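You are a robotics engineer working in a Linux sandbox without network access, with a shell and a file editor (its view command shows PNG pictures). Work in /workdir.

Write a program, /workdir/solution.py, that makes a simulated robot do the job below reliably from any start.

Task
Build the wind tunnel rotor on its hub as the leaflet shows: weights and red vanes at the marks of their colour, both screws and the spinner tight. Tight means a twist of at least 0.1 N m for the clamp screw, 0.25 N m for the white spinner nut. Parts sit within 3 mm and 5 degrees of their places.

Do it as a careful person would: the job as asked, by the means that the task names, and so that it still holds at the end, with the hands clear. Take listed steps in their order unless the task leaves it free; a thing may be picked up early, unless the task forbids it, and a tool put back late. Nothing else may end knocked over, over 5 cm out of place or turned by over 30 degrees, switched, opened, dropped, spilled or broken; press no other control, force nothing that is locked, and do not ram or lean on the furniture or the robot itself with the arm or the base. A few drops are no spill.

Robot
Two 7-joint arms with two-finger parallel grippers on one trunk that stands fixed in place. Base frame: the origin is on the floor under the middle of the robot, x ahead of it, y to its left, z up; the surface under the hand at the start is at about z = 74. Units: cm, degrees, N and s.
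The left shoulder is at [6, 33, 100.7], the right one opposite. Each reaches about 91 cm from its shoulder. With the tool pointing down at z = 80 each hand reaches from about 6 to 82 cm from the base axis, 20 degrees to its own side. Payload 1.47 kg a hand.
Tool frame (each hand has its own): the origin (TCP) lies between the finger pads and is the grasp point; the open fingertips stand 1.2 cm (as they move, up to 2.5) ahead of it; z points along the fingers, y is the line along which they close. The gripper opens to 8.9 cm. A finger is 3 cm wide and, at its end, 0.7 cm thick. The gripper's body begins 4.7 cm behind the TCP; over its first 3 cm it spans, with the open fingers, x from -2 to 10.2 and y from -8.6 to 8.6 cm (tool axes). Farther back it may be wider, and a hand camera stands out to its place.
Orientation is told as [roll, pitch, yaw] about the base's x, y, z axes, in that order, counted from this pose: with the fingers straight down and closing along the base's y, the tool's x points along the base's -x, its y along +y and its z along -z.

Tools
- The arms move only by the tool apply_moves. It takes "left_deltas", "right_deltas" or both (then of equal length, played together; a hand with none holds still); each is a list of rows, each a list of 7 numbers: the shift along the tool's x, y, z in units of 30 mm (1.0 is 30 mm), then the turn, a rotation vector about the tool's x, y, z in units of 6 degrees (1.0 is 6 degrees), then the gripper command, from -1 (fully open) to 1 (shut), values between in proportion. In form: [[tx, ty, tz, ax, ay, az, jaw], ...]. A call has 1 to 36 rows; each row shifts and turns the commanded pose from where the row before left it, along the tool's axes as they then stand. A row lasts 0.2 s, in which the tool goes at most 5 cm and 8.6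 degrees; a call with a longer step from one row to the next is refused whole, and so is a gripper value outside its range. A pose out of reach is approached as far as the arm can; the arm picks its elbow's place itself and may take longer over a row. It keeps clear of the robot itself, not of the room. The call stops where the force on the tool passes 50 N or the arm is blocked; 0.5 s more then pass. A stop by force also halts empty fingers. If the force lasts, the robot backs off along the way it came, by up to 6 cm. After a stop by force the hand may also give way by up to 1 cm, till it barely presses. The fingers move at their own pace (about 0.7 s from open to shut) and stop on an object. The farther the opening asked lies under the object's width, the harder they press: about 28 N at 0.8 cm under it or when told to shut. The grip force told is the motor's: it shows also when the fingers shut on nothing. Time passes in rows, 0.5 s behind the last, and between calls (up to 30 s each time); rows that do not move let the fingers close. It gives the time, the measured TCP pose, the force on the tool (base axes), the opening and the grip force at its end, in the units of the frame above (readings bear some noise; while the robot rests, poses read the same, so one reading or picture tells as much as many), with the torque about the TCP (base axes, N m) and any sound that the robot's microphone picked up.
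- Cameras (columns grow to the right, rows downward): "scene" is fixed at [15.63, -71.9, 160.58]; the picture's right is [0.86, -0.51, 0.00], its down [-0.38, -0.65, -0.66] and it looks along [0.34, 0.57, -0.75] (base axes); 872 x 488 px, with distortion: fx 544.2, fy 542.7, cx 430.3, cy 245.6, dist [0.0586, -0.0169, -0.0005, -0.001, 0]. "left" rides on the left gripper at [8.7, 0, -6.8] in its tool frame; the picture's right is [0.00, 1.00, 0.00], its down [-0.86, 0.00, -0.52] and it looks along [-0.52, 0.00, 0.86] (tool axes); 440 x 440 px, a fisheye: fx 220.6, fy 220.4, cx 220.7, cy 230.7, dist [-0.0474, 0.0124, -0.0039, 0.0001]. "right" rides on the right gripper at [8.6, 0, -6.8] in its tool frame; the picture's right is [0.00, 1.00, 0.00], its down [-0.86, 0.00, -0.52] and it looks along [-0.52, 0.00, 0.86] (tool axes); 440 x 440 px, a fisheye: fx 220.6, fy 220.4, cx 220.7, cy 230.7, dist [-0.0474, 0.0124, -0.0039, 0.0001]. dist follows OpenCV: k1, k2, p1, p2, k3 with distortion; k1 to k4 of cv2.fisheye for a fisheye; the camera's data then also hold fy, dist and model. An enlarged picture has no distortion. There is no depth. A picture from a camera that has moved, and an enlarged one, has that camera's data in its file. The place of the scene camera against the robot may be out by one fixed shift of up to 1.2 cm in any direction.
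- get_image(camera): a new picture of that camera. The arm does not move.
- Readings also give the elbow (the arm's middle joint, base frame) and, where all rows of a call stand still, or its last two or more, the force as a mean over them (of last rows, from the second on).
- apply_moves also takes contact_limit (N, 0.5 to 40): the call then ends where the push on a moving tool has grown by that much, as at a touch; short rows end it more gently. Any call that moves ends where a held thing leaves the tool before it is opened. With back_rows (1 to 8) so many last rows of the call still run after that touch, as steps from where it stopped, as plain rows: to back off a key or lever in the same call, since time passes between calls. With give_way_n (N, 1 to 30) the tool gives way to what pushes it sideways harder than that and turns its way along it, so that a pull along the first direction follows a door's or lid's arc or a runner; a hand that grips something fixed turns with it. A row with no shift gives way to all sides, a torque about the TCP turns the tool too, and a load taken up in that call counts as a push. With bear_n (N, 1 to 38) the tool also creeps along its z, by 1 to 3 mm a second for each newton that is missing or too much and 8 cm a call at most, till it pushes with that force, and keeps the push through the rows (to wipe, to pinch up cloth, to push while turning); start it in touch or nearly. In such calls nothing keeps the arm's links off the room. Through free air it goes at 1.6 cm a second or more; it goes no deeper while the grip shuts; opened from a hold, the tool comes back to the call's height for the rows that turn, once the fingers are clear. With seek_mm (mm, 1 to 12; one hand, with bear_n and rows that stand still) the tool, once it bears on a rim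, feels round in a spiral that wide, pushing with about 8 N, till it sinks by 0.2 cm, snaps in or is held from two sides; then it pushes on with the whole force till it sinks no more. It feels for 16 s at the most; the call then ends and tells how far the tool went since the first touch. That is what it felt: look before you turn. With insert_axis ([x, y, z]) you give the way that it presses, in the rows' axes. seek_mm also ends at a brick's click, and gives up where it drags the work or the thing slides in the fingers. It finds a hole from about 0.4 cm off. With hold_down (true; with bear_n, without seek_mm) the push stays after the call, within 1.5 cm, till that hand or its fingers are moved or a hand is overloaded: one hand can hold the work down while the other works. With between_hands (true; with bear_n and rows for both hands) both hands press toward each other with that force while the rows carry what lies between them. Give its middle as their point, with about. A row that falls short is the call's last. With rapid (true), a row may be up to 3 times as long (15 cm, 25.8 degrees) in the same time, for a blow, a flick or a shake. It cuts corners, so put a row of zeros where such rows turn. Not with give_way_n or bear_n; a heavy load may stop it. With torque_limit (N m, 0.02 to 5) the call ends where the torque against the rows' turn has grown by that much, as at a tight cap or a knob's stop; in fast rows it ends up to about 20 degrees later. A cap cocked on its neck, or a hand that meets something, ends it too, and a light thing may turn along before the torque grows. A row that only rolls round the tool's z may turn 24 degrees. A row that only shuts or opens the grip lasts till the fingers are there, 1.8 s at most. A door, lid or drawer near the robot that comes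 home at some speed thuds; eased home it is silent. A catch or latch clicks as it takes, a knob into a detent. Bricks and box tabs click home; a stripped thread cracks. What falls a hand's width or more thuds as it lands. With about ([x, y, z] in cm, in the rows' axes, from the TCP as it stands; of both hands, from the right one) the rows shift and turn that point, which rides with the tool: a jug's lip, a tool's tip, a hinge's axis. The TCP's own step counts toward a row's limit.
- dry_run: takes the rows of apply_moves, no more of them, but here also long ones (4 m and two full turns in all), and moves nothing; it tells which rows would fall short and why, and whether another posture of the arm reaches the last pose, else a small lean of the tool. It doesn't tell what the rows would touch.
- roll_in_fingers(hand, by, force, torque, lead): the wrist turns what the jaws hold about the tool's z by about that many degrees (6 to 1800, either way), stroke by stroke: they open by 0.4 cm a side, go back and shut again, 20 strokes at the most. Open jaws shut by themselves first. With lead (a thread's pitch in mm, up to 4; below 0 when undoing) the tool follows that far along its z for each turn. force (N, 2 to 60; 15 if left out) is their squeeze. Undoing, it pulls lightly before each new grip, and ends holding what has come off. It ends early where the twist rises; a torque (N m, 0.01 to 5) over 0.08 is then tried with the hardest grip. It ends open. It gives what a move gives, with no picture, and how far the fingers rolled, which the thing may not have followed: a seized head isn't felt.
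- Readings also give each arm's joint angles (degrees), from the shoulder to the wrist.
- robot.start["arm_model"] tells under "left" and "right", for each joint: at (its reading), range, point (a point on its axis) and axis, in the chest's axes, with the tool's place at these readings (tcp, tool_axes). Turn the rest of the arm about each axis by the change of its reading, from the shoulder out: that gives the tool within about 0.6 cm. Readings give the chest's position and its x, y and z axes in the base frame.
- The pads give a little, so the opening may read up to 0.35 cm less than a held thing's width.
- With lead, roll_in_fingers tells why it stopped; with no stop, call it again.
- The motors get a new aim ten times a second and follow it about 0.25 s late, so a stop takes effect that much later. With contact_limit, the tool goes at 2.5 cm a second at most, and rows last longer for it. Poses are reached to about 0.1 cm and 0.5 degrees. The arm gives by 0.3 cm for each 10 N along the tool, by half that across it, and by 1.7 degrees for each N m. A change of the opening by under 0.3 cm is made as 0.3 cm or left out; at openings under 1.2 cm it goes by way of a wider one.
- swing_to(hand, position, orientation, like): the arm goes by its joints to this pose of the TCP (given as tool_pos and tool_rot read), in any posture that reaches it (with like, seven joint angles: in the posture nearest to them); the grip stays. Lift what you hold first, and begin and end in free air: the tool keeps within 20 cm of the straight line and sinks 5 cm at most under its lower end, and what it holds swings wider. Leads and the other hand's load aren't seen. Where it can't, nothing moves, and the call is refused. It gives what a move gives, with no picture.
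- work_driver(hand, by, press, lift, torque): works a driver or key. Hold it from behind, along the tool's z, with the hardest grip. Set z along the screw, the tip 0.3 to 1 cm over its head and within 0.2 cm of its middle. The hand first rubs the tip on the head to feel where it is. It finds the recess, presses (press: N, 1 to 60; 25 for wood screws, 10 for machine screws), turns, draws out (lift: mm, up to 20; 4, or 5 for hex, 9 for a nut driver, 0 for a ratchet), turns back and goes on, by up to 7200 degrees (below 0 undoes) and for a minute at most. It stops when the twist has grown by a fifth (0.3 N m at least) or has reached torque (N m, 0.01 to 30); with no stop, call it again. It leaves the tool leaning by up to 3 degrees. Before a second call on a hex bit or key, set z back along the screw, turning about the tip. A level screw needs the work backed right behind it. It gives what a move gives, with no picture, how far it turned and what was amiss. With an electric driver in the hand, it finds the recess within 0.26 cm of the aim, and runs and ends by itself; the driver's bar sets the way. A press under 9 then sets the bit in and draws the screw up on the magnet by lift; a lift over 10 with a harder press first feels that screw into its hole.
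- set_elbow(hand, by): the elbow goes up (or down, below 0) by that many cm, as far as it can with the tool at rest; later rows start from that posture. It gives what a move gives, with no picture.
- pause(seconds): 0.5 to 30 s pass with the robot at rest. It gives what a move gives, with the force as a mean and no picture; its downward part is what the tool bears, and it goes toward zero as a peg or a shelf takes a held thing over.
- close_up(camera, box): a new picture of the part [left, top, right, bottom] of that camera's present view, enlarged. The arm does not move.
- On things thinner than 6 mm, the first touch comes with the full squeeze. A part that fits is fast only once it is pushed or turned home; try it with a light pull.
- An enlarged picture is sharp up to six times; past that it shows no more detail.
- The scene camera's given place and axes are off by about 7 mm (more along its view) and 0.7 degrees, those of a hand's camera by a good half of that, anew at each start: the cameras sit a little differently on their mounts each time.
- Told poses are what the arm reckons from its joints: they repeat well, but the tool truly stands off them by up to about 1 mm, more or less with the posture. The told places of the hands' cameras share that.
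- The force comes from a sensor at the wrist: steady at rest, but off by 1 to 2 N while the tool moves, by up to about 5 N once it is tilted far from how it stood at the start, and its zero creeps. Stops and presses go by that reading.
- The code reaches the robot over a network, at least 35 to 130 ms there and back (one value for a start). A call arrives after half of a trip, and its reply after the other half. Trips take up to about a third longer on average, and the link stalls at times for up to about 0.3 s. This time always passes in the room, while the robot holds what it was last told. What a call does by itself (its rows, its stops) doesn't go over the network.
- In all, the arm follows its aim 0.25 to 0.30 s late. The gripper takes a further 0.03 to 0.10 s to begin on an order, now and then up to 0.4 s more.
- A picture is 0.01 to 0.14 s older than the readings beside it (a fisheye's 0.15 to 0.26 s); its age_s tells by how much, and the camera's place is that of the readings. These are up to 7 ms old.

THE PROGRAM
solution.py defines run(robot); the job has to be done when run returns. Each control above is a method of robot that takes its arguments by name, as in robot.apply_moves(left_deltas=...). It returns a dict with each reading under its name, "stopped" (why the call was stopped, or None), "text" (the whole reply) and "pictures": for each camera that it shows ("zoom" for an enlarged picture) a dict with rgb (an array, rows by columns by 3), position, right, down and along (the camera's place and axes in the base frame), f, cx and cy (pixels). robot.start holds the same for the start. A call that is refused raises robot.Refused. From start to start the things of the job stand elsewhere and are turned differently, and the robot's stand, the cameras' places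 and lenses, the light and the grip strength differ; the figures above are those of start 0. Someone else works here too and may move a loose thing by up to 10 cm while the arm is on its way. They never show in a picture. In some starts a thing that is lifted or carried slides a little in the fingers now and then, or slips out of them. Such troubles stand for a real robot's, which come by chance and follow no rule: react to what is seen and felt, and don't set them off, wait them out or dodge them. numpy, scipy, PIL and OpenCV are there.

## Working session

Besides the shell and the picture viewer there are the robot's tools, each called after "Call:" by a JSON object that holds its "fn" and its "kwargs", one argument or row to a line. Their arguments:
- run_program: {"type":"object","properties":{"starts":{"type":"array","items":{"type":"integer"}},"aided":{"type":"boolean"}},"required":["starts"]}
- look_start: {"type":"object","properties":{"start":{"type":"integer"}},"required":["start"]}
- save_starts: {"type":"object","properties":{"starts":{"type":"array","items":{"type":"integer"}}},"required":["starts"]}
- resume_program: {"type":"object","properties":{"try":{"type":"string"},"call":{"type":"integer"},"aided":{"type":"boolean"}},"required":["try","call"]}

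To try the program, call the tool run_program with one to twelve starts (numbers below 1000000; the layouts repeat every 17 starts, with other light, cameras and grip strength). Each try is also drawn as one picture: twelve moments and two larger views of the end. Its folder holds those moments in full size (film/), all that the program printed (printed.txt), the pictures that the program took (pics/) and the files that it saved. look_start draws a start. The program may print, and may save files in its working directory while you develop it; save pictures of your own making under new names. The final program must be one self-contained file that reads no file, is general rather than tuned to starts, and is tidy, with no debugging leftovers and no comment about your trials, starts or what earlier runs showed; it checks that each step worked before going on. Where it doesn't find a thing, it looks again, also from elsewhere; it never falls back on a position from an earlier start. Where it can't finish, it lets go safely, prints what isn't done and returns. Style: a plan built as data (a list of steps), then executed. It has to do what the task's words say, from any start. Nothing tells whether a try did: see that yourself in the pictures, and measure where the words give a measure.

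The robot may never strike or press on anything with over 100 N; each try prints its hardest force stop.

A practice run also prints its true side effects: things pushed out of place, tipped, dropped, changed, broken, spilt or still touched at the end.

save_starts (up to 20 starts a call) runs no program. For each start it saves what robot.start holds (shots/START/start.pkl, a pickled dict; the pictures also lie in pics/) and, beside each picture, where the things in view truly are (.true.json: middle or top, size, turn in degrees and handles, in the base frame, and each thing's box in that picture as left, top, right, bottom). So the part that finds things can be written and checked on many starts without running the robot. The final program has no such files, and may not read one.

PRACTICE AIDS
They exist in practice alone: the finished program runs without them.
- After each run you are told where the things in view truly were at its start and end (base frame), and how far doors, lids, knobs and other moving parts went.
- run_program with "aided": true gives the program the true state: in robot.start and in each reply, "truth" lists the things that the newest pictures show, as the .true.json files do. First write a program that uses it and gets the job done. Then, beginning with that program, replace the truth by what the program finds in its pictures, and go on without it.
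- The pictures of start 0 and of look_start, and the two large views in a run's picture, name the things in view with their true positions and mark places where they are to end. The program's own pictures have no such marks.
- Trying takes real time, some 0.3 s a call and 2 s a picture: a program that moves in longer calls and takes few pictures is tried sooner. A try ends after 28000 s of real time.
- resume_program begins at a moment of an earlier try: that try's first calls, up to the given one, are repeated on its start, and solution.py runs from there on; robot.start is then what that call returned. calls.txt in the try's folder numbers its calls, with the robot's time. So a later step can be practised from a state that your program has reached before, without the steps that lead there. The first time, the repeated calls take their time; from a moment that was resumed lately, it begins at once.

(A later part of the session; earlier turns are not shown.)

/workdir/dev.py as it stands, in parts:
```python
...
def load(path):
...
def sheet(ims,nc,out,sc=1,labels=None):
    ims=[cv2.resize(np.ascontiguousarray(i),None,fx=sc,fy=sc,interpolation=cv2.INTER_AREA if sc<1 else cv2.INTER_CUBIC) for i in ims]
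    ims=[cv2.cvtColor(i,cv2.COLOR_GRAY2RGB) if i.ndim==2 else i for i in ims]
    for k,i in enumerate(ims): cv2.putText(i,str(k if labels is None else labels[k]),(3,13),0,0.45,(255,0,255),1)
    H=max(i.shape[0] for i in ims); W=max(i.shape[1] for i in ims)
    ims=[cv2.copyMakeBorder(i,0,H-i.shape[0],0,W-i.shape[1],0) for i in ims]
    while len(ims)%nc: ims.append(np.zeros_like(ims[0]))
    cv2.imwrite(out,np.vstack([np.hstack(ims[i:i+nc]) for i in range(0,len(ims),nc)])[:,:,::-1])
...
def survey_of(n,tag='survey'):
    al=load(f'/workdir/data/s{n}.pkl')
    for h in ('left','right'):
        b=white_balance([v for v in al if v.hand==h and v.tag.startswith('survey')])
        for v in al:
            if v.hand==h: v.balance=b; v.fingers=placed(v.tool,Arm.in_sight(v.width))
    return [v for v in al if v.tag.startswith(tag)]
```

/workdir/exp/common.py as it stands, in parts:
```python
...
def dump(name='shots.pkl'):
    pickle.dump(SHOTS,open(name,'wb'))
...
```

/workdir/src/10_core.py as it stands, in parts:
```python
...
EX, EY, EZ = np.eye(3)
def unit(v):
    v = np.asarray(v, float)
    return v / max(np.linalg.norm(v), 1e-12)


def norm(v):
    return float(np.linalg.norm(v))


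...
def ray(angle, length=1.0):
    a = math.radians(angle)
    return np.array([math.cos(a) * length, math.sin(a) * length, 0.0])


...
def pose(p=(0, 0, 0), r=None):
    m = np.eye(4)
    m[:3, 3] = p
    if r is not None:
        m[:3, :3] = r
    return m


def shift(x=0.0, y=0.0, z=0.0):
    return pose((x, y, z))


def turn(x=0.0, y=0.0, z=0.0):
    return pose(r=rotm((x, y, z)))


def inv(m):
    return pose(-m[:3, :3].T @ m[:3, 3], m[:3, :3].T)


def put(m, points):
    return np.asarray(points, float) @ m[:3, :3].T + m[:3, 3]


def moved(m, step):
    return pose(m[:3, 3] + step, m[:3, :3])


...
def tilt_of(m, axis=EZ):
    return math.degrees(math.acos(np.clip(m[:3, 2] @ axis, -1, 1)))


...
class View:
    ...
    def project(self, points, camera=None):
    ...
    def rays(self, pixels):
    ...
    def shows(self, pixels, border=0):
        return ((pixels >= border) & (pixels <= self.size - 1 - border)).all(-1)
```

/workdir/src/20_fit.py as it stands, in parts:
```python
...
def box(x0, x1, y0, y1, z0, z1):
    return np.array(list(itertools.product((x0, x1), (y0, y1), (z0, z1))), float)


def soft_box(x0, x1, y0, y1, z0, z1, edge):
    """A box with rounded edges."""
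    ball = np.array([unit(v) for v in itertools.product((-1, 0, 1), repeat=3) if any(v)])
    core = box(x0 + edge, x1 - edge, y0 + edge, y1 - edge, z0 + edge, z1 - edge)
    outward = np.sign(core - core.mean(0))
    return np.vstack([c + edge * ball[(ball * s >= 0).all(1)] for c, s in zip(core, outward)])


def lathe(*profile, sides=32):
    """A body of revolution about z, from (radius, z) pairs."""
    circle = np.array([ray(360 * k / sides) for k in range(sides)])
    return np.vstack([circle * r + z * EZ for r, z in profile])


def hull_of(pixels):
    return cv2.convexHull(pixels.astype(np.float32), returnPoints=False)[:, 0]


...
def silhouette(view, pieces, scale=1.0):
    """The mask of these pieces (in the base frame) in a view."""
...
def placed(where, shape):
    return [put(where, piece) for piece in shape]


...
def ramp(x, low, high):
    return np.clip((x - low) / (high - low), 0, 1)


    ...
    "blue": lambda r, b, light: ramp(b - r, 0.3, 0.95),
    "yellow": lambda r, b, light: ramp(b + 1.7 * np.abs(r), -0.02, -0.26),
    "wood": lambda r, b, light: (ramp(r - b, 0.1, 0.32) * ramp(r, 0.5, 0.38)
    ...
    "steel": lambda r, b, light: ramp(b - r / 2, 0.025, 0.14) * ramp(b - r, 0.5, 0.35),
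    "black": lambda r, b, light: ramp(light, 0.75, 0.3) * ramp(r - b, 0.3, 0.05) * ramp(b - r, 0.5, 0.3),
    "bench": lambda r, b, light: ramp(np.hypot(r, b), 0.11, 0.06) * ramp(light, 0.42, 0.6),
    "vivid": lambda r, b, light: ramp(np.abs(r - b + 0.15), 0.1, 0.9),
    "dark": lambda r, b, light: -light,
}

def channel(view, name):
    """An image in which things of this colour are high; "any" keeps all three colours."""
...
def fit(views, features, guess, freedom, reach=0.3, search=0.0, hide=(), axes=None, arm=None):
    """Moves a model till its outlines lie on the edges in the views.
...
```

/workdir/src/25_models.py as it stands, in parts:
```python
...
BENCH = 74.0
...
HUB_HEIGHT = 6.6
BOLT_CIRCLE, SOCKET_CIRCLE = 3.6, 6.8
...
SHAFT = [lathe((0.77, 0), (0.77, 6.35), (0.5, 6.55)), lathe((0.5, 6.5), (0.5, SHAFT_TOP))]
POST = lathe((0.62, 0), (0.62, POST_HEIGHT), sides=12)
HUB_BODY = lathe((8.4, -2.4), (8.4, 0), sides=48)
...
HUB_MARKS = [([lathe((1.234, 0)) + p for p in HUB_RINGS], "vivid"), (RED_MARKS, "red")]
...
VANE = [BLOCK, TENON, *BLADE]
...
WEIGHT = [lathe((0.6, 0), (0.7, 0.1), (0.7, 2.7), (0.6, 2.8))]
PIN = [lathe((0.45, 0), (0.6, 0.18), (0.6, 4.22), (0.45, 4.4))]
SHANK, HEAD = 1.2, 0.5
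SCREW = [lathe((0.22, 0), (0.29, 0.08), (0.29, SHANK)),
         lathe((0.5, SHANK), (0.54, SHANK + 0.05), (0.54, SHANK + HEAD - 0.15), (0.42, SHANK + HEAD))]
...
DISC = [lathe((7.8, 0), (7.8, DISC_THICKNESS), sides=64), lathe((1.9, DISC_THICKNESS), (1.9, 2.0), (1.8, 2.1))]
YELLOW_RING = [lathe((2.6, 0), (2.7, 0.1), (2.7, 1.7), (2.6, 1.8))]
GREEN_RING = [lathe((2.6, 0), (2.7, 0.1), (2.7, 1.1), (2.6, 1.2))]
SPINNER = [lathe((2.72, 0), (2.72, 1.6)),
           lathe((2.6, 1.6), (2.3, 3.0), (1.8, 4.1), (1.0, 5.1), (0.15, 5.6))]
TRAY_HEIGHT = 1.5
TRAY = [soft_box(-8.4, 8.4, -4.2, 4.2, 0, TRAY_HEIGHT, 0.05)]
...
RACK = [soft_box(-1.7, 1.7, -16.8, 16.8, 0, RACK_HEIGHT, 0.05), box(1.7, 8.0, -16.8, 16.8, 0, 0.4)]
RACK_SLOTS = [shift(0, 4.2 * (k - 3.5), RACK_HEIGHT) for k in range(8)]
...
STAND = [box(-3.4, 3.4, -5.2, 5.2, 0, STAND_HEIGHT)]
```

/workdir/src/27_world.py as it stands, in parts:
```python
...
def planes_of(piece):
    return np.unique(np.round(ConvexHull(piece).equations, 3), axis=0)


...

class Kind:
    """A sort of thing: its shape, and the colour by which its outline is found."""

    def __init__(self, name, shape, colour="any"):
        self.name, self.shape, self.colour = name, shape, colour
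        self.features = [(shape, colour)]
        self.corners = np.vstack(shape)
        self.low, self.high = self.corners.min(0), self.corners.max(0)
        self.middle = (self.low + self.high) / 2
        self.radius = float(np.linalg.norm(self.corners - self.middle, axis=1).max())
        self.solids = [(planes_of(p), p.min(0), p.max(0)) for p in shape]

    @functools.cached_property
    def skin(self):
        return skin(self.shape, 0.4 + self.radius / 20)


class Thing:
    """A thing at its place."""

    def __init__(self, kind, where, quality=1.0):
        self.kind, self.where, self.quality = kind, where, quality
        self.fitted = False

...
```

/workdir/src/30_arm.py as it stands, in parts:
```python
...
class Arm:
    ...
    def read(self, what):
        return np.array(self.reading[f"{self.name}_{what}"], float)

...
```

View /workdir/v/a.png

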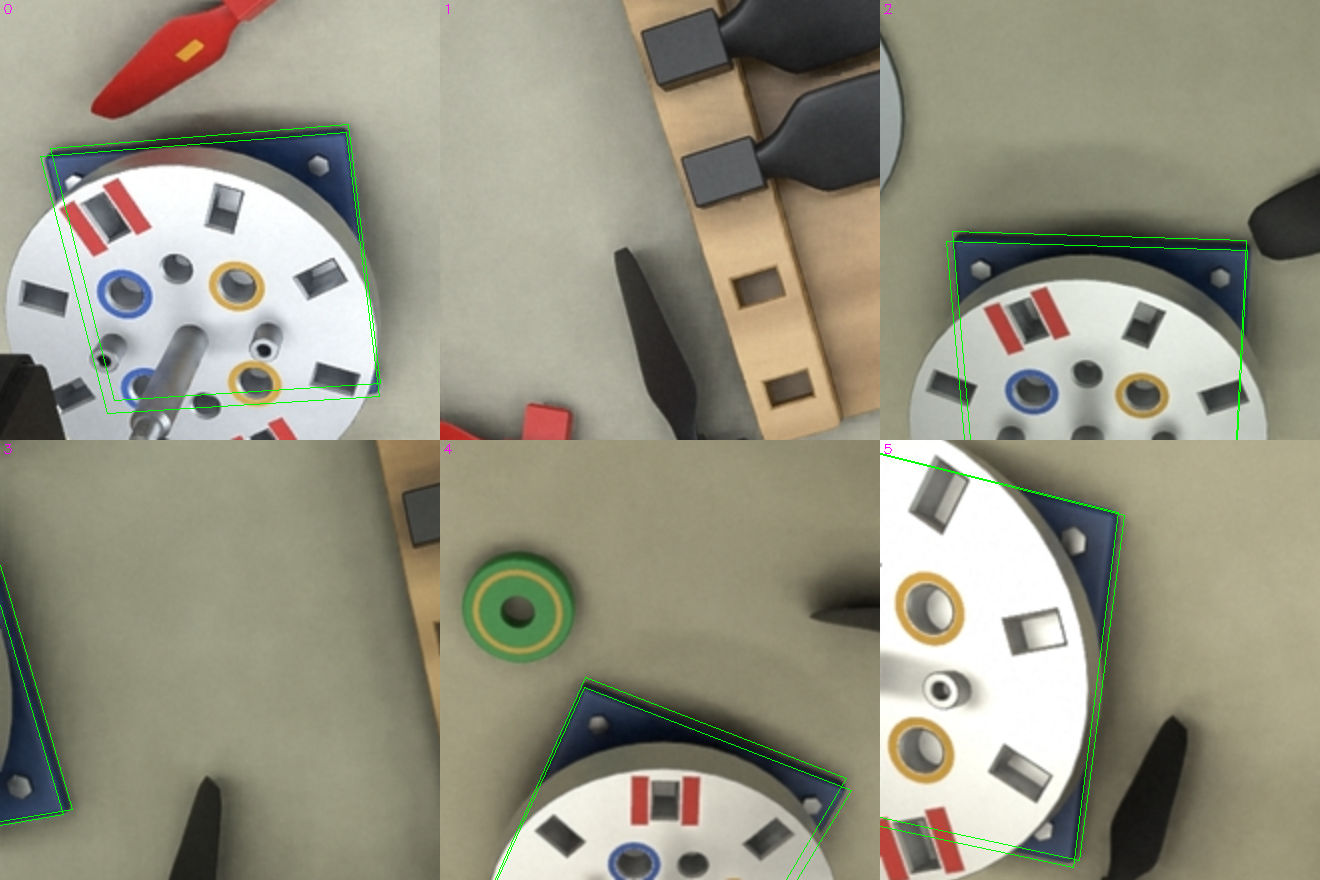

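```bash
cd /workdir && python3 - <<'E'
s=open('src/20_fit.py').read()
s=s.replace('''    "black": lambda''','''    "white": lambda r, b, light: ramp(b - r / 2, 0.02, 0.055) * ramp(b - r, 0.5, 0.35) * ramp(light, 0.4, 0.6),
    "bright": lambda r, b, light: ramp(b - r / 2, 0.02, 0.1) * ramp(b - r, 0.35, 0.25) * ramp(light, 0.55, 0.8),
    "black": lambda''')
s=s.replace('''"yellow": lambda r, b, light: ramp(b + 1.7 * np.abs(r), -0.02, -0.26),''','''"yellow": lambda r, b, light: ramp(b + 1.7 * np.abs(r), -0.02, -0.2) * ramp(light, 0.1, 0.2),''')
s=s.replace('''ramp(light, 0.75, 0.3) * ramp(r - b, 0.3, 0.05) * ramp(b - r, 0.5, 0.3),''','''(ramp(light - 1.5 * np.clip(b, 0, 0.12), 0.65, 0.25)
                                  * ramp(r - b, 0.3, 0.05) * ramp(b - r, 0.5, 0.3)),''')
open('src/20_fit.py','w').write(s)
s=open('src/27_world.py').read()
a=s.index('class Kind'); b=s.index('    @functools.cached_property')
s=s[:a]+'''class Kind:
    """A sort of thing.

    colour: what it is spotted by. features: the (shape, colour) pairs that its pose is fitted
    by. rests: the (roll, pitch) angles at which it can lie. mark: the part of it that shows
    its colour, if not the whole.
    """

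    def __init__(self, name, shape, colour, features=None, rests=((0, 0),), mark=None, round_=False):
        self.name, self.shape, self.colour, self.round = name, shape, colour, round_
        self.features = features or [(shape, colour)]
        self.mark = mark or shape
        self.corners = np.vstack(shape)
        self.middle = (self.corners.min(0) + self.corners.max(0)) / 2
        self.radius = float(np.linalg.norm(self.corners - self.middle, axis=1).max())
        self.solids = [(planes_of(p), p.min(0), p.max(0)) for p in shape]
        self.rests = [self.settled(turn(y=pitch) @ turn(x=roll)) for roll, pitch in rests]

    def settled(self, where, floor=BENCH):
        """This pose, raised or lowered till the thing stands on the floor given."""
        return moved(where, (floor - put(where, self.corners)[:, 2].min()) * EZ)

'''+s[b:]
open('src/27_world.py','w').write(s)
E
cat > src/28_kinds.py <<'E'


def circle(radius, x=0.0, y=0.0, z=0.0):
    return lathe((radius, z)) + (x, y, 0)


STANDING_OR_LYING = ((0, 0), (0, 90))
VANE_RESTS = ((-75.5, -3.1), (-12, 14), (120, 0), (165, 5))
HUB = Kind("hub", [HUB_BODY, put(turn(z=-22.5), box(-7.5, 7.5, -7.5, 7.5, -HUB_HEIGHT, -5.0)),
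                   lathe((5.5, -5.4), (5.5, -2.4), sides=12), *SHAFT,
                   *(POST + ray(a, BOLT_CIRCLE) for a in (67.5, 247.5))], "steel", HUB_MARKS)
LEAFLET = Kind("leaflet", [np.array([(x, y, z) for y in (-21.1, 21.1) for x, z in ((0, 0), (14.3, 26.3), (18.7, 0))])],
               "white", mark=[box(0, 6, -21, 21, 0, 0)])
TRAY_HOLES = {"weight": [(x, -2.1, 0.8) for x in (-6.3, -2.1, 2.1, 6.3)],
              "pin": [(x, 2.1, 0.7) for x in (-6.3, -2.1)], "screw": [(x, 2.1, 0.38) for x in (2.1, 6.3)]}
TRAY_KIND = Kind("tray", TRAY, "wood")
RACK_KIND = Kind("rack", RACK, "wood")
STAND_KIND = Kind("stand", STAND, "wood", mark=[box(-3.4, 3.4, -5.2, 5.2, 5, 7)])
DRIVER_BODY = soft_box(-2.1, 2.1, -2.1, 2.1, 4.9, 15.9, 0.5)
DRIVER = Kind("driver", [DRIVER_BODY], "orange", mark=[box(-2.1, 2.1, -2.1, 2.1, 15.9, 15.9)])
BLUE_WEIGHT = Kind("blue weight", WEIGHT, "blue", rests=STANDING_OR_LYING, round_=True)
BRASS_WEIGHT = Kind("brass weight", WEIGHT, "yellow", rests=STANDING_OR_LYING, round_=True)
DOWEL = Kind("dowel pin", PIN, "bright", [(PIN, "any"), ([circle(0.5, z=4.4)], "bright")],
             mark=[circle(0.5, z=4.4)], round_=True)
RED_VANE = Kind("red vane", VANE, "red", rests=VANE_RESTS)
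BLACK_VANE = Kind("black vane", VANE, "black", rests=VANE_RESTS)
DISC_HOLES = [circle(r, s * x, s * y, 0.2) for s in (1, -1) for r, x, y in ((0.38, 3.6, 0), (0.7, 0, 3.6))]
CLAMP = Kind("clamp disc", DISC, "bright", [(DISC, "steel"), (DISC_HOLES, "any")], round_=True)
CLAMP_SCREW = Kind("screw", SCREW, "bright", [(SCREW, "any")], rests=((0, 79),), round_=True)
YELLOW = Kind("yellow ring", YELLOW_RING, "yellow", round_=True)
GREEN = Kind("green ring", GREEN_RING, "green", round_=True)
NUT = Kind("spinner", SPINNER, "white", [(SPINNER, "any")], round_=True)
E
cat > src/40_find.py <<'E'


# ---------------------------------------------------------- finding things

class Survey:
    """Views of one area, laid over each other as seen from above."""

    CELL = 0.25

    def __init__(self, views, low, high):
        self.views, self.low = views, np.array(low, float)
        self.size = tuple(int(n) for n in (np.array(high) - low) / self.CELL)
        self.weights = []
        for view in views:
            pixels = np.stack(np.meshgrid(*(np.arange(n) for n in view.size)), -1)
            steep = np.maximum(-view.rays(pixels)[..., 2], 0) ** 8
            self.weights.append(steep.astype(np.float32))
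            self.cover(view.fingers, [view], self.weights[-1:])

    def cover(self, pieces, views=None, weights=None):
        """Leaves out what these pieces hide."""
        for view, weight in zip(views or self.views, weights or self.weights):
            weight[cv2.dilate(silhouette(view, pieces), np.ones((5, 5), np.uint8)) > 0] = 0

    def plan(self, colour, z):
        """How much each cell at this height has the colour, and whether it was seen."""
        total, weights = 0.0, 1e-9
        cells = np.array([[self.CELL, 0, self.low[0]], [0, self.CELL, self.low[1]], [0, 0, z], [0, 0, 1]])
        for view, weight in zip(self.views, self.weights):
            lens = np.array([[view.f[0], 0, view.centre[0]], [0, view.f[1], view.centre[1]], [0, 0, 1]])
            both = cv2.warpPerspective(cv2.merge([channel(view, colour) * weight, weight]),
                                       lens @ inv(view.pose)[:3] @ cells, self.size,
                                       flags=cv2.INTER_LINEAR | cv2.WARP_INVERSE_MAP)
            total, weights = total + both[..., 0], weights + both[..., 1]
        return total / weights, (weights > 1e-3).astype(np.float32)

    def stencil(self, pieces, radius):
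        n = int(radius / self.CELL)
        mask = np.zeros((2 * n + 1, 2 * n + 1), np.uint8)
        for piece in pieces:
            corners = piece[:, :2] / self.CELL + n
            cv2.fillConvexPoly(mask, np.round(corners[hull_of(corners)] * 16).astype(np.int32), 1, shift=4)
        return mask

    def matches(self, kind, rest, most, least=0.2):
        """The places where a thing that lies this way may be: (score, pose), the best first."""
        mark = placed(rest, kind.mark)
        corners = np.vstack(mark)
        middle = (corners.min(0) + corners.max(0)) / 2
        reach = np.linalg.norm((corners - middle)[:, :2], axis=1).max()
        colour, seen = self.plan(kind.colour, middle[2])
        colour += 0.3 * (1 - seen)
        rim = cv2.getStructuringElement(cv2.MORPH_ELLIPSE, (2 * int(2.5 + reach / 4) + 1,) * 2)
        yaws = [0] if kind.round and tilt_of(rest) < 1 else np.arange(0, 360, min(30, round(45 / reach)))
        best, best_yaw = np.zeros_like(colour), np.zeros_like(colour)
        for yaw in yaws:
            inside = self.stencil(placed(turn(z=yaw) @ pose(-middle), mark), reach + 2.5)
            band = cv2.dilate(inside, rim) - inside
            score = cv2.filter2D(colour, -1, np.float32(inside / inside.sum() - band / band.sum()))
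            best_yaw[score > best] = yaw
            best = np.maximum(best, score)
        found = []
        while len(found) < most and best.max() > least:
            row, column = np.unravel_index(best.argmax(), best.shape)
            at = pose((*(self.low + self.CELL * np.array([column, row])), middle[2]))
            found.append((float(best[row, column]), at @ turn(z=best_yaw[row, column]) @ pose(-middle) @ rest))
            cv2.circle(best, (int(column), int(row)), int((1.2 + 0.3 * reach) / self.CELL), 0, -1)
        return found
E
cat >> dev.py <<'E'
import json,time
def truth_of(n):
    T={}
    for f in glob.glob(f'/workdir/shots/{n%17}/pics/*.true.json'):
        for t in json.load(open(f))['things']: T[tuple(t['centre'])]=t
    return list(T.values())
E
cat > t7.py <<'E'
exec(open('dev.py').read())
names={'blue bal':BLUE_WEIGHT,'brass':BRASS_WEIGHT,'dowel':DOWEL,'red':RED_VANE,'black':BLACK_VANE,'disc':CLAMP,'yellow':YELLOW}
for n in map(int,sys.argv[1:]):
    vs=survey_of(n); t0=time.time()
    H=vs[-1].extra['hub']
    S=Survey(vs,(15,-95),(105,75)); S.cover(placed(H,HUB.shape))
    print('start',n)
    for k,m in ((LEAFLET,1),(RACK_KIND,1),(TRAY_KIND,1),(STAND_KIND,1),(CLAMP,1),(YELLOW,1),(GREEN,1),(NUT,1),(BLUE_WEIGHT,2),(BRASS_WEIGHT,2),(DOWEL,2),(CLAMP_SCREW,1)):
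        f=S.matches(k,k.rests[0],m+2,0.1)
        print('  %-12s'%k.name,' '.join('%.2f(%.0f,%.0f)'%(s,*p[:2,3]) for s,p in f),[t['centre'][:2] for t in truth_of(n) for a,b in names.items() if b is k and a in t['name']])
        if k in(LEAFLET,CLAMP,YELLOW,NUT,RACK_KIND) and f: S.cover(placed(f[0][1],k.shape))
    print(time.time()-t0)
E
python3 t7.py 3 8 14
```

```text
start 3
  leaflet      0.38(29,-58) 0.38(74,-13) 0.34(30,-65) []
  rack         0.44(37,21) 0.44(39,10) 0.39(63,-46) []
  tray         0.49(88,48) 0.46(66,-56) 0.45(85,44) []
  stand        0.57(66,-38) 0.49(68,-56) 0.49(86,37) []
  clamp disc   0.91(54,6) 0.30(57,3) 0.30(52,8) [[54.4, 5.8]]
  yellow ring  0.77(48,35) 0.20(48,37) 0.20(48,33) [[47.6, 35.2]]
  green ring   0.62(62,26) 0.26(48,35) 0.22(15,-72) []
  spinner      0.61(54,-53) 0.36(79,-31) 0.32(95,-27) []
  blue weight  0.61(37,-3) 0.35(88,2) 0.27(88,3) 0.26(88,6) [[32.6, 14.8], [36.9, -3.2]]
  brass weight 0.60(87,-29) 0.53(31,2) 0.49(28,15) 0.30(27,16) [[27.9, 15.4], [31.5, 1.4]]
  dowel pin    0.50(41,25) 0.44(96,-25) 0.42(96,-27) 0.33(86,-27) [[40.8, 24.7], [36.8, 15.5]]
  screw        0.42(98,-24) 0.38(98,-27) 0.31(86,-26) []
4.559571981430054
start 8
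  leaflet      0.32(84,-33) 0.31(24,-54) 0.26(22,-62) []
  rack         0.48(46,-57) 0.44(61,-1) 0.43(59,8) []
  tray         0.78(57,0) 0.49(58,-4) 0.47(56,4) []
  stand        0.65(51,-69) 0.49(48,-68) 0.46(60,-6) []
  clamp disc   0.92(82,19) 0.31(82,23) 0.29(80,16) [[82.4, 19.4]]
  yellow ring  0.78(59,-16) 0.23(60,-14) 0.20(58,-17) [[59.4, -15.7]]
  green ring   0.62(76,-4) 0.25(59,-16) 0.18(15,2) []
  spinner      0.51(40,-68) 0.32(38,-68) 0.32(91,-52) []
  blue weight  0.68(38,-4) 0.55(41,-24) 0.15(77,-7) 0.15(19,7) [[38.5, -4.0], [40.9, -24.4]]
  brass weight 0.58(44,11) 0.38(56,-2) 0.26(78,-49) 0.19(74,-4) [[44.1, 11.2], [55.9, -2.2]]
  dowel pin    0.45(58,7) 0.45(59,3) 0.40(87,-51) 0.40(88,-22) [[58.0, 6.9], [59.0, 2.9]]
  screw        0.34(92,-31) 0.30(89,-34) 0.28(88,-27) []
4.277885675430298
start 14
  leaflet      0.41(83,-23) 0.35(81,-30) 0.31(86,-16) []
  rack         0.51(39,-48) 0.43(48,13) 0.43(49,20) []
  tray         0.85(44,12) 0.52(43,8) 0.51(45,16) []
  stand        0.53(46,16) 0.52(44,9) 0.46(78,-74) []
  clamp disc   0.91(67,20) 0.30(67,16) 0.29(67,23) [[66.7, 19.6]]
  yellow ring  0.80(61,1) 0.22(59,0) 0.21(61,-1) [[60.8, 1.1]]
  green ring   0.62(61,-10) 0.25(61,1) 0.16(15,5) []
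  spinner      0.65(29,-62) 0.34(80,-42) 0.29(94,-46) []
  blue weight  0.63(40,20) 0.63(40,-4) 0.14(57,-14) 0.14(15,-1) [[40.1, 19.8], [40.2, -3.6]]
  brass weight 0.72(41,24) 0.63(39,1) 0.45(78,-39) 0.44(79,-38) [[41.5, 24.3], [39.0, 1.0]]
  dowel pin    0.54(48,21) 0.49(46,14) 0.35(83,-32) 0.33(94,-14) [[48.3, 21.2], [46.6, 14.0]]
  screw        0.43(48,20) 0.39(96,-15) 0.38(85,-32) []
4.147800445556641
```

```bash
cd /workdir && python3 - <<'E'
s=open('src/20_fit.py').read()
s=s.replace('''    "bench": lambda r, b, light: ramp(np.hypot(r, b), 0.11, 0.06) * ramp(light, 0.42, 0.6),''','''    "not bench": lambda r, b, light: 1 - ramp(np.hypot(r, b), 0.11, 0.06) * ramp(light, 0.42, 0.6),''')
s=s.replace('''    "dark": lambda r, b, light: -light,\n''','')
open('src/20_fit.py','w').write(s)
s=open('src/28_kinds.py').read()
s=s.replace('''RACK_KIND = Kind("rack", RACK, "wood")''','''RACK_KIND = Kind("rack", RACK, "not bench", [(RACK, "wood"), ([box(-1.7, 1.7, -16.8, 16.8, 2.6, 2.6)], "any")])''')
s=s.replace('''TRAY_KIND = Kind("tray", TRAY, "wood")''','''TRAY_KIND = Kind("tray", TRAY, "wood", [(TRAY, "wood"), (
    [circle(r, x, y, TRAY_HEIGHT) for holes in TRAY_HOLES.values() for x, y, r in holes], "any")])''')
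s+='''

# The places in the tray and the rack where each sort of part is kept.
SLOTS = {kind: (TRAY_KIND, [shift(x, y, z) for x, y, _ in TRAY_HOLES[holes]])
         for kind, holes, z in ((BLUE_WEIGHT, "weight", 0.6), (BRASS_WEIGHT, "weight", 0.6), (DOWEL, "pin", 0.6),
                                (CLAMP_SCREW, "screw", 2.6 - SHANK - HEAD))}
SLOTS[RED_VANE] = SLOTS[BLACK_VANE] = (RACK_KIND, RACK_SLOTS)
'''
open('src/28_kinds.py','w').write(s)
s=open('src/40_find.py').read()
s=s.replace('''            self.cover(view.fingers, [view], self.weights[-1:])

    def cover(self, pieces, views=None, weights=None):
        """Leaves out what these pieces hide."""
        for view, weight in zip(views or self.views, weights or self.weights):
            weight[cv2.dilate(silhouette(view, pieces), np.ones((5, 5), np.uint8)) > 0] = 0
''','''        self.cover([])
        other, seen = self.plan("not bench", BENCH)
        self.bare = cv2.morphologyEx(np.uint8((other < 0.3) * seen), cv2.MORPH_OPEN, np.ones((5, 5)))
        _, labels, stats, _ = cv2.connectedComponentsWithStats(self.bare)
        self.bare = np.uint8(labels == 1 + np.argmax(np.r_[stats[1:, cv2.CC_STAT_AREA], 0]))
        self.bench = np.zeros_like(self.bare)
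        if self.bare.any():
            cv2.fillConvexPoly(self.bench, cv2.convexHull(cv2.findNonZero(self.bare)), 1)

    def cover(self, pieces):
        """Leaves out what these pieces and the fingers hide."""
        for view, weight in zip(self.views, self.weights):
            weight[cv2.dilate(silhouette(view, pieces + view.fingers), np.ones((5, 5), np.uint8)) > 0] = 0
''')
s=s.replace('''        found = []
''','''        found, best = [], best * self.bench
''')
s+='''

def best_views(views, point, most=3):
    """The views that show this point best."""
    def merit(view):
        off = np.abs(view.project(point) / view.size - 0.5).max()
        return unit(view.eye - point)[2] - 2 * max(off - 0.3, 0)
    return sorted((v for v in views if v.shows(v.project(point), 5)), key=merit, reverse=True)[:most]


def in_front(things, kind, where):
    """The pieces of other things that reach above this one and so may hide it."""
    top = put(where, kind.corners)[:, 2].max()
    return [p for t in things for p in t.pieces if p[:, 2].max() > top + 0.3]


def spot(survey, kind, count, known):
    """Up to count things of this kind that are not among the known ones."""
    guesses = []
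    holder, slots = SLOTS.get(kind, (None, []))
    for thing in known:
        if thing.kind is holder:
            guesses += [(0.5, thing.where @ slot, (0.1, 0.1, 0, 0, 0, 0 if kind.round else 2), 0) for slot in slots]
    for rest in kind.rests:
        for score, where in survey.matches(kind, rest, count + 1):
            spins = (0, 180) if kind in (TRAY_KIND, RACK_KIND, CLAMP_SCREW) else (0,)
            centre = pose(put(where, kind.middle))
            guesses += [(score, centre @ turn(z=spin) @ inv(centre) @ where, (1, 1, 0, 0, 0, 10), 0.6) for spin in spins]
    found = []
    for score, where, freedom, search in guesses:
        views = best_views(survey.views, put(where, kind.middle))
        where, share = fit(views, kind.features, where, freedom, 0.35, search, in_front(known, kind, where))
        found.append(Thing(kind, where, score * share))
        found[-1].note = (score, share)
    return sorted(found, key=lambda t: -t.quality)
'''
open('src/40_find.py','w').write(s)
E
cat > t7.py <<'E'
exec(open('dev.py').read())
names={'blue bal':BLUE_WEIGHT,'brass':BRASS_WEIGHT,'dowel':DOWEL,'red':RED_VANE,'black':BLACK_VANE,'disc':CLAMP,'yellow':YELLOW}
for n in map(int,sys.argv[1:]):
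    vs=survey_of(n); t0=time.time()
    H=vs[-1].extra['hub']
    S=Survey(vs,(15,-95),(105,75)); S.cover(placed(H,HUB.shape)); known=[Thing(HUB,H)]
    print('start',n)
    for k,m in ((DRIVER,1),(LEAFLET,1),(CLAMP,1),(RACK_KIND,1),(TRAY_KIND,1),(YELLOW,1),(GREEN,1),(NUT,1),(RED_VANE,2),(BLACK_VANE,6),(BLUE_WEIGHT,2),(BRASS_WEIGHT,2),(DOWEL,2),(CLAMP_SCREW,2)):
        t1=time.time()
        f=spot(S,k,m,known); g=[]
        for t in f:
            if all(norm((t.middle-u.middle)[:2])>1.5 for u in g): g.append(t)
        tr=[t['centre'] for t in truth_of(n) for a,b in names.items() if b is k and a in t['name']]
        print('  %-12s'%k.name,' '.join('%.2f*%.2f(%.0f,%.0f%s)'%(*t.note,*t.middle[:2],' e%.1f'%min(norm((t.middle-c)[:2]) for c in tr) if tr else '') for t in g[:m+2]),'%.1fs'%(time.time()-t1))
        known+=g[:m]
        if k in(LEAFLET,CLAMP,YELLOW,GREEN,NUT,DRIVER,DOWEL,BLUE_WEIGHT,BRASS_WEIGHT):
            for t in g[:m]: S.cover(t.pieces)
    print(time.time()-t0)
E
python3 t7.py 3 8 14
```

```text
start 3
  driver       0.42*0.33(61,-56) 0.48*0.17(67,-55) 0.3s
  leaflet      0.38*1.00(83,-12) 0.31*0.90(84,-19) 1.7s
  clamp disc   0.91*0.65(54,6 e0.1) 0.30*0.06(57,3 e4.0) 0.1s
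  rack         0.59*0.68(54,-39) 0.46*0.19(35,11) 1.0s
  tray         0.74*0.63(35,13) 0.49*0.35(88,48) 0.6s
  yellow ring  0.77*0.53(48,35 e0.3) 0.24*0.00(61,-56 e91.9) 0.1s
  green ring   0.62*0.80(62,26) 0.25*0.00(48,35) 0.1s
  spinner      0.66*0.89(55,-53) 0.28*0.66(63,26) 0.1s
  red vane     0.63*0.94(39,-21 e0.2) 0.50*0.80(61,-39 e0.1) 0.44*0.21(60,-42 e3.4) 0.50*0.00(40,-43 e21.0) 2.3s
  black vane   0.77*0.83(38,-45 e0.2) 0.70*0.91(66,-13 e0.2) 0.50*0.82(48,-41 e0.2) 0.50*0.78(69,-38 e0.2) 0.50*0.76(52,-40 e0.1) 0.50*0.67(56,-40 e0.2) 0.44*0.38(22,42 e70.4) 0.51*0.33(69,-41 e3.1) 2.6s
  blue weight  0.61*0.56(37,-3 e0.0) 0.50*0.35(33,15 e0.0) 0.50*0.00(32,19 e4.2) 0.50*0.00(33,11 e4.2) 0.3s
  brass weight 0.49*0.76(28,15 e0.1) 0.53*0.61(32,1 e0.1) 0.50*0.00(32,19 e5.3) 0.50*0.00(33,15 e4.7) 0.2s
  dowel pin    0.50*0.82(41,25 e0.0) 0.50*0.78(37,15 e0.1) 0.50*0.27(36,20 e4.2) 0.25*0.44(33,15 e4.0) 0.1s
  screw        0.50*0.73(37,11) 0.50*0.42(38,7) 0.23*0.00(36,16) 0.22*0.00(41,25) 0.2s
10.266027688980103
start 8
  driver       0.21*0.12(49,-73) 0.2s
  leaflet      0.32*0.29(76,-29) 0.25*0.36(71,-36) 1.4s
  clamp disc   0.92*0.77(82,19 e0.1) 0.31*0.09(83,23 e3.5) 0.1s
  rack         0.65*0.73(46,-55) 0.55*0.24(58,-2) 1.0s
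  tray         0.78*0.80(57,0) 0.49*0.54(58,-4) 0.7s
  yellow ring  0.78*0.86(59,-16 e0.2) 0.1s
  green ring   0.63*1.00(76,-4) 0.25*0.00(59,-16) 0.1s
  spinner      0.51*0.94(40,-68) 0.1s
  red vane     0.71*0.93(53,-42 e0.1) 0.61*0.92(35,-38 e0.0) 0.59*0.27(52,-43 e1.6) 0.43*0.20(50,-41 e2.8) 2.2s
  black vane   0.65*0.65(44,-55 e0.5) 0.50*0.79(40,-54 e0.1) 0.50*0.78(48,-56 e0.1) 0.50*0.75(56,-59 e0.1) 0.50*0.71(32,-52 e0.1) 0.49*0.72(60,-62 e0.4) 0.52*0.40(42,-58 e3.7) 0.60*0.28(30,-52 e1.9) 2.4s
  blue weight  0.68*0.71(38,-4 e0.2) 0.55*0.58(41,-24 e0.1) 0.50*0.00(54,6 e18.3) 0.50*0.00(55,2 e17.3) 0.2s
  brass weight 0.58*0.57(44,11 e0.2) 0.50*0.65(56,-2 e0.1) 0.26*0.24(78,-49 e51.4) 0.50*0.00(54,6 e8.5) 0.3s
  dowel pin    0.50*0.78(58,7 e0.1) 0.50*0.73(59,3 e0.1) 0.48*0.40(89,-23 e39.1) 0.1s
  screw        0.50*0.81(60,-1) 0.50*0.62(61,-5) 0.30*0.73(90,-33) 0.34*0.63(92,-31) 0.2s
9.688110828399658
start 14
  driver       0.44*0.24(47,-65) 0.42*0.14(48,-62) 0.3s
  leaflet      0.41*0.37(75,-20) 0.35*0.15(72,-27) 1.5s
  clamp disc   0.91*0.81(67,20 e0.1) 0.30*0.07(67,16 e3.5) 0.1s
  rack         0.66*0.73(40,-45) 0.47*0.21(43,9) 1.0s
  tray         0.85*0.67(44,13) 0.52*0.50(43,8) 0.6s
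  yellow ring  0.80*0.78(61,1 e0.2) 0.1s
  green ring   0.62*0.75(61,-10) 0.25*0.00(61,1) 0.1s
  spinner      0.65*0.81(29,-62) 0.36*0.38(80,-42) 0.1s
  red vane     0.50*0.86(45,-48 e0.1) 0.50*0.77(29,-43 e0.2) 0.56*0.24(44,-52 e3.9) 0.45*0.23(29,-46 e3.1) 2.2s
  black vane   0.71*0.94(71,-51 e0.1) 0.69*0.92(41,-28 e0.1) 0.50*0.76(41,-47 e0.1) 0.50*0.70(37,-46 e0.1) 0.50*0.63(33,-44 e0.2) 0.60*0.32(32,-45 e1.5) 0.49*0.27(39,-50 e3.7) 0.49*0.24(35,-49 e3.8) 2.5s
  blue weight  0.63*0.85(40,20 e0.1) 0.63*0.64(40,-4 e0.1) 0.50*0.00(44,19 e3.5) 0.50*0.00(42,15 e5.3) 0.2s
  brass weight 0.72*0.75(41,24 e0.1) 0.63*0.71(39,1 e0.1) 0.36*0.75(78,-38 e55.6) 0.34*0.31(79,-45 e61.3) 0.3s
  dowel pin    0.50*0.74(47,14 e0.1) 0.54*0.55(48,21 e0.0) 0.35*0.61(83,-32 e58.7) 0.50*0.32(48,18 e3.1) 0.1s
  screw        0.50*0.56(45,10) 0.38*0.71(84,-32) 0.39*0.68(96,-15) 0.50*0.41(44,6) 0.2s
9.571588516235352
```

```bash
cd /workdir && cat > t8.py <<'E'
exec(open('dev.py').read())
ims=[]
for n in (3,8,14,1,5,10):
    vs=survey_of(n)
    S=Survey(vs,(15,-95),(105,75))
    c,seen=S.plan('white',74)
    im=np.dstack([c*255,c*255,c*200+55*S.bench]).astype(np.uint8)
    for s,p in S.matches(LEAFLET,LEAFLET.rests[0],1):
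        q=(put(p,[[0,21,0],[0,-21,0],[6,0,0]])[:,:2]-S.low)/S.CELL
        cv2.polylines(im,[np.int32(q)],True,(255,0,0),1)
    ims.append(im.transpose(1,0,2)[::-1,::-1])
sheet(ims,2,'v/a.png')
E
python3 t8.py
```

```text
(no output)
```

View /workdir/v/a.png

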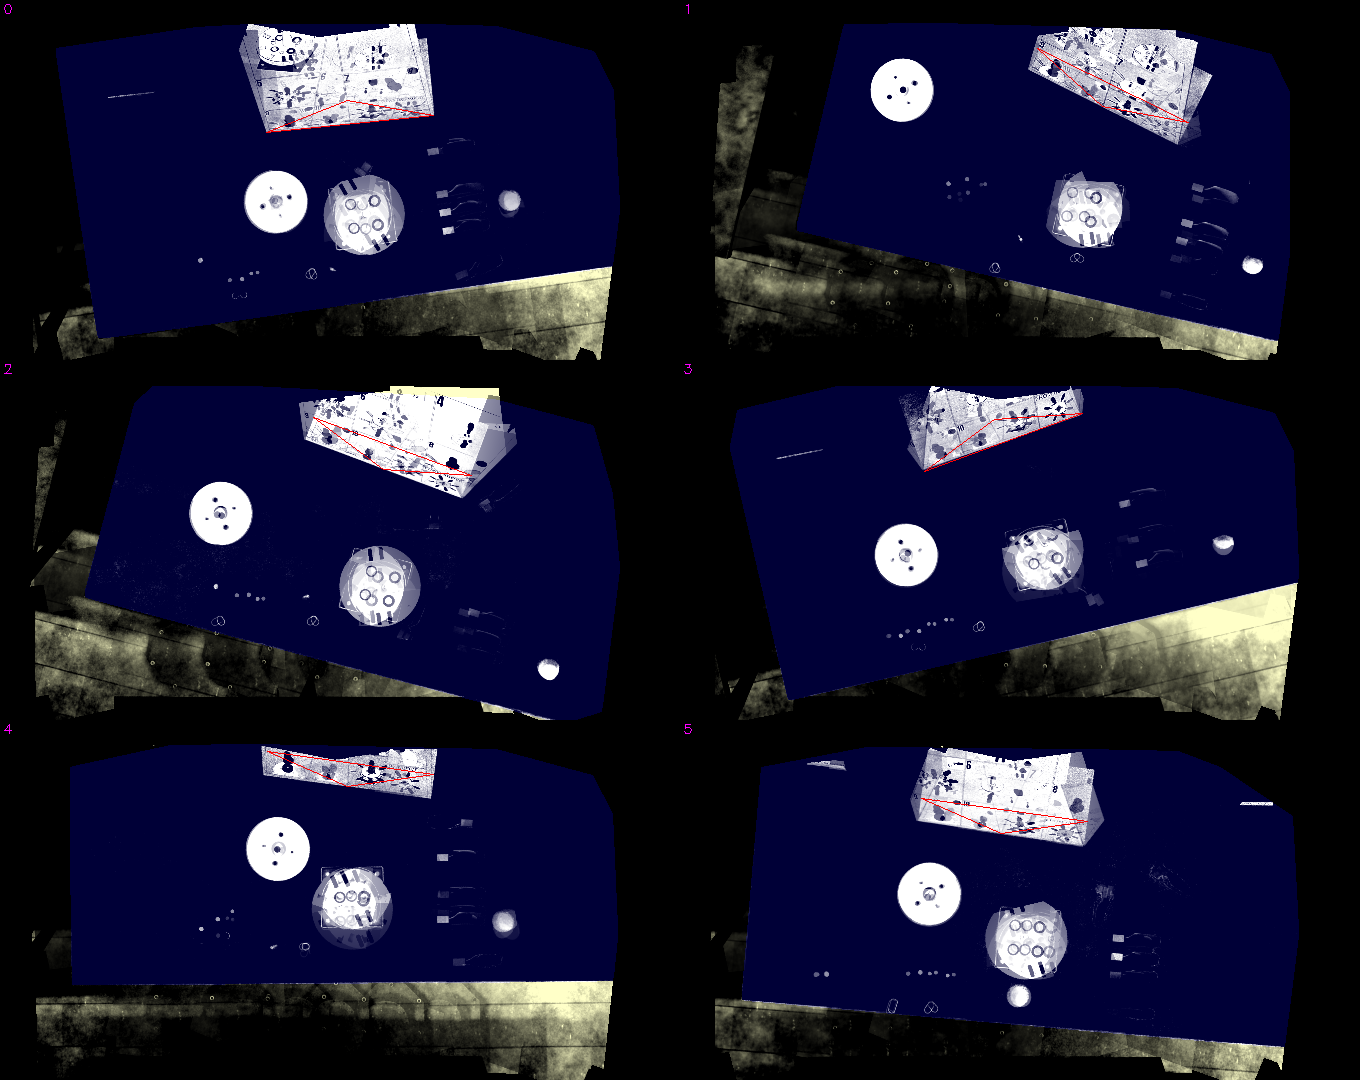

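```bash
cd /workdir && python3 - <<'E'
s=open('src/40_find.py').read()
s=s[:s.index('def spot(')]
s+='''def guesses_for(survey, kind, known):
    """Where a thing of this kind may be: (merit, pose, freedom), the places in its holder first."""
    holder, slots = SLOTS.get(kind, (None, []))
    yield [(0.7, thing.where @ slot, (0.1, 0.1, 0, 0, 0, 0 if kind.round else 2))
           for thing in known if thing.kind is holder for slot in slots]
    while True:
        guesses = []
        for rest in kind.rests:
            for score, where in survey.matches(kind, rest, 3):
                centre = pose(put(where, np.vstack(kind.mark)).mean(0))
                for spin in (0, 180) if kind in LOOK_ALIKE_ENDS else (0,):
                    guesses.append((score, centre @ turn(z=spin) @ inv(centre) @ where, (1, 1, 0, 0, 0, 10)))
        yield guesses


def spot(survey, kind, count, known):
    """Up to count things of this kind that are not among the known ones."""
    found = []

    def is_new(thing):
        return all(norm(thing.middle - other.middle) > 0.5 + 0.5 * min(kind.radius, other.kind.radius)
                   for other in known + found if other.kind.radius < 2 * kind.radius)

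    for turn_, guesses in enumerate(guesses_for(survey, kind, known)):
        tried, before = [], len(found)
        for merit, where, freedom in guesses:
            if is_new(Thing(kind, where)):
                views = best_views(survey.views, put(where, np.vstack(kind.mark)).mean(0))
                where, share = fit(views, kind.features, where, freedom, 0.35, 0.6 * (freedom[0] > 0.5),
                                   in_front(known + found, kind, where))
                tried.append(Thing(kind, where, merit * share))
                tried[-1].note = (merit, share)
        for thing in sorted(tried, key=lambda t: -t.quality):
            if len(found) < count and thing.quality > kind.doubt and is_new(thing):
                found.append(thing)
                if kind not in (TRAY_KIND, RACK_KIND):
                    survey.cover(thing.pieces)
        if len(found) == count or turn_ > 0 and len(found) == before:
            spot.rest = [t for t in sorted(tried, key=lambda t: -t.quality) if is_new(t)]
            return found
'''
open('src/40_find.py','w').write(s)
s=open('src/28_kinds.py').read()
s=s.replace('''STAND_KIND = Kind("stand", STAND, "wood", mark=[box(-3.4, 3.4, -5.2, 5.2, 5, 7)])
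DRIVER_BODY = soft_box(-2.1, 2.1, -2.1, 2.1, 4.9, 15.9, 0.5)
''','''DRIVER_BODY = soft_box(-2.1, 2.1, -2.1, 2.1, 4.9, 15.9, 0.5)
STAND_KIND = Kind("stand", STAND + [DRIVER_BODY + 7 * EZ], "wood", [(STAND, "wood"), ([DRIVER_BODY + 7 * EZ], "orange")],
                  mark=[box(-3.4, 3.4, -5.2, 5.2, 3, 7)])
''')
s=s.replace('''[(SCREW, "any")], rests''','''[(SCREW, "any"), (SCREW[1:], "bright")], rests''')
s+='LOOK_ALIKE_ENDS = (LEAFLET, TRAY_KIND, RACK_KIND, CLAMP_SCREW)\n'
open('src/28_kinds.py','w').write(s)
s=open('src/27_world.py').read()
s=s.replace("        self.mark = mark or shape\n","        self.mark = mark or shape\n        self.doubt = 0.12\n")
open('src/27_world.py','w').write(s)
E
cat > t7.py <<'E'
exec(open('dev.py').read())
names={'blue bal':BLUE_WEIGHT,'brass':BRASS_WEIGHT,'dowel':DOWEL,'red':RED_VANE,'black':BLACK_VANE,'disc':CLAMP,'yellow':YELLOW}
R={}
for n in map(int,sys.argv[2:]):
    vs=survey_of(n); t0=time.time()
    H=vs[-1].extra['hub']
    S=Survey(vs,(15,-95),(105,75)); S.cover(placed(H,HUB.shape)); known=[Thing(HUB,H)]
    for k,m in ((LEAFLET,1),(CLAMP,1),(RACK_KIND,1),(TRAY_KIND,1),(STAND_KIND,1),(YELLOW,1),(GREEN,1),(NUT,1),(RED_VANE,2),(BLACK_VANE,6),(BLUE_WEIGHT,2),(BRASS_WEIGHT,2),(DOWEL,2),(CLAMP_SCREW,2)):
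        g=spot(S,k,m,known); known+=g
        d=k.doubt; k.doubt=9; 
        gs=guesses_for(S,k,known)
        spot(S,k,1,known); k.doubt=d
        tr=[t['centre'] for t in truth_of(n) for a,b in names.items() if b is k and a in t['name']]
        def s(t):
            e=min(norm((t.middle-c)[:2]) for c in tr) if tr else 0
            return '%d'%(100*t.quality)+('!(%.0f,%.0f e%.1f)'%(*t.middle[:2],e) if e>.6 else '')
        R.setdefault(k.name,[]).append('%d:'%n+','.join(s(t) for t in g)+('' if len(g)==m else ' MISSING')+'/%d'%(100*spot.rest[0].quality if spot.rest else 0))
    pickle.dump([(t.kind.name,t.where) for t in known],open(f'data/w{n}.pkl','wb'))
for k,v in R.items(): print(k,' '.join(v))
E
export OMP_NUM_THREADS=1 OPENBLAS_NUM_THREADS=1; (python3 t7.py a 0 1 2 3 4 5 6 7 8 > v/o1 &  python3 t7.py b 9 10 11 12 13 14 15 16 > v/o2; wait); paste -d' ' v/o1 v/o2
```

```text
 leaflet 9:45/1 10:25/0 11:31/1 12:26/0 13:32/0 14:36/0 15:30/0 16:41/38
 clamp disc 9:66/0 10:67/0 11:64/0 12:74/0 13:64/0 14:74/0 15:77/0 16:58/2
 rack 9:23/12 10:14/7 11:14/9 12:18/9 13:22/10 14:12/8 15:47/10 16:15/5
 tray 9:57/0 10:46/24 11:42/18 12:51/0 13:55/5 14:56/0 15:54/6 16:61/27
 stand 9:18/13 10:29/12 11:27/13 12: MISSING/9 13:24/9 14:14/6 15: MISSING/7 16:26/8
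 yellow ring 9:70/0 10:64/0 11:45/0 12:68/0 13:64/0 14:62/0 15:79/0 16:67/0
 green ring 9:63/0 10:54/0 11:44/0 12:61/0 13:62/0 14:49/0 15:65/0 16:55/0
 spinner 9:56/20 10:60/0 11:62/10 12: MISSING/0 13:59/19 14:52/13 15:46/4 16:60/7
 red vane 9:47,28!(58,-40 e0.8)/3 10:14!(38,-35 e2.6),17!(36,-38 e1.0)/15 11:51,37!(30,-32 e1.4)/0 12:12!(52,-54 e2.8),26/22 13:74,21/5 14:17!(47,-46 e2.5),28!(28,-43 e1.3)/13 15:65,48/0 16:45,16!(42,-35 e3.5)/13
 black vane 9:16!(62,-37 e2.5),13!(46,-40 e2.2),60,47,29,19!(21,41 e68.3)/15 10:18!(47,-36 e2.5),18!(42,-36 e2.5),12!(51,-37 e2.5),62,50,29!(32,-37 e0.9)/11 11:16!(45,-31 e2.7),15!(41,-30 e2.7),12!(53,-32 e2.5),52,23!(35,-33 e0.7),22!(26,-31 e1.4)/17 12:14!(56,-54 e2.7),13!(39,-53 e2.9),13!(44,-53 e2.8),74,52,22/16 13:12!(63,-32 e2.9),75,67,41,20!(62,64 e89.0),17/11 14:12!(39,-44 e2.5),66,63,55,26,22!(32,-45 e1.1)/28 15:53,39,39,47,45,40/13 16:65,57,55,40,30,14/10
 blue weight 9:34,39/0 10:61,29/0 11:21,29/0 12:46,30/0 13:56,40/0 14:53,40/0 15:35,32/0 16:33,30/0
 brass weight 9:38,43/0 10:35,40/0 11:44,34/0 12:44,32/0 13:35,18/0 14:53,44/0 15:57,45/0 16:37,34/0
 dowel pin 9:50,20!(45,20 e4.1)/49 10:51,15!(43,20 e4.2)/47 11:57,18!(40,31 e4.0)/42 12:42,14!(52,5 e4.3)/52 13:24!(39,16 e5.8),19!(40,12 e9.3)/40 14:52,22!(48,18 e3.1)/29 15:54,24!(43,24 e4.3)/46 16:52,49/17
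 screw 9:42,38/12 10:42,41/12 11:42,41/0 12:37,35/18 13:18,16/6 14:40,15/36 15:38,37/13 16:44,15/20Traceback (most recent call last):
  File "/workdir/t7.py", line 9, in <module>
    g=spot(S,k,m,known); known+=g
  File "/workdir/src/40_find.py", line 120, in spot
    where, share = fit(views, kind.features, where, freedom, 0.35, 0.6 * (freedom[0] > 0.5),
                   ~~~^^^^^^^^^^^^^^^^^^^^^^^^^^^^^^^^^^^^^^^^^^^^^^^^^^^^^^^^^^^^^^^^^^^^^^
                       in_front(known + found, kind, where))
                       ^^^^^^^^^^^^^^^^^^^^^^^^^^^^^^^^^^^^^
  File "/workdir/src/20_fit.py", line 214, in fit
    traces = [(colour, *visible_outline(view, shape, where, mask)) for shape, colour in features]
                        ~~~~~~~~~~~~~~~^^^^^^^^^^^^^^^^^^^^^^^^^^
  File "/workdir/src/20_fit.py", line 148, in visible_outline
    keep &= sample(hidden, pixels) == 0
            ~~~~~~^^^^^^^^^^^^^^^^
  File "/workdir/src/20_fit.py", line 77, in sample
    values = cv2.remap(image, grid[..., 0], grid[..., 1], cv2.INTER_LINEAR,
                       borderMode=cv2.BORDER_REPLICATE)
cv2.error: OpenCV(4.12.0) /io/opencv/modules/imgproc/src/imgwarp.cpp:1713: error: (-215:Assertion failed) dst.cols < SHRT_MAX && dst.rows < SHRT_MAX && src.cols < SHRT_MAX && src.rows < SHRT_MAX in function 'remap'
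```

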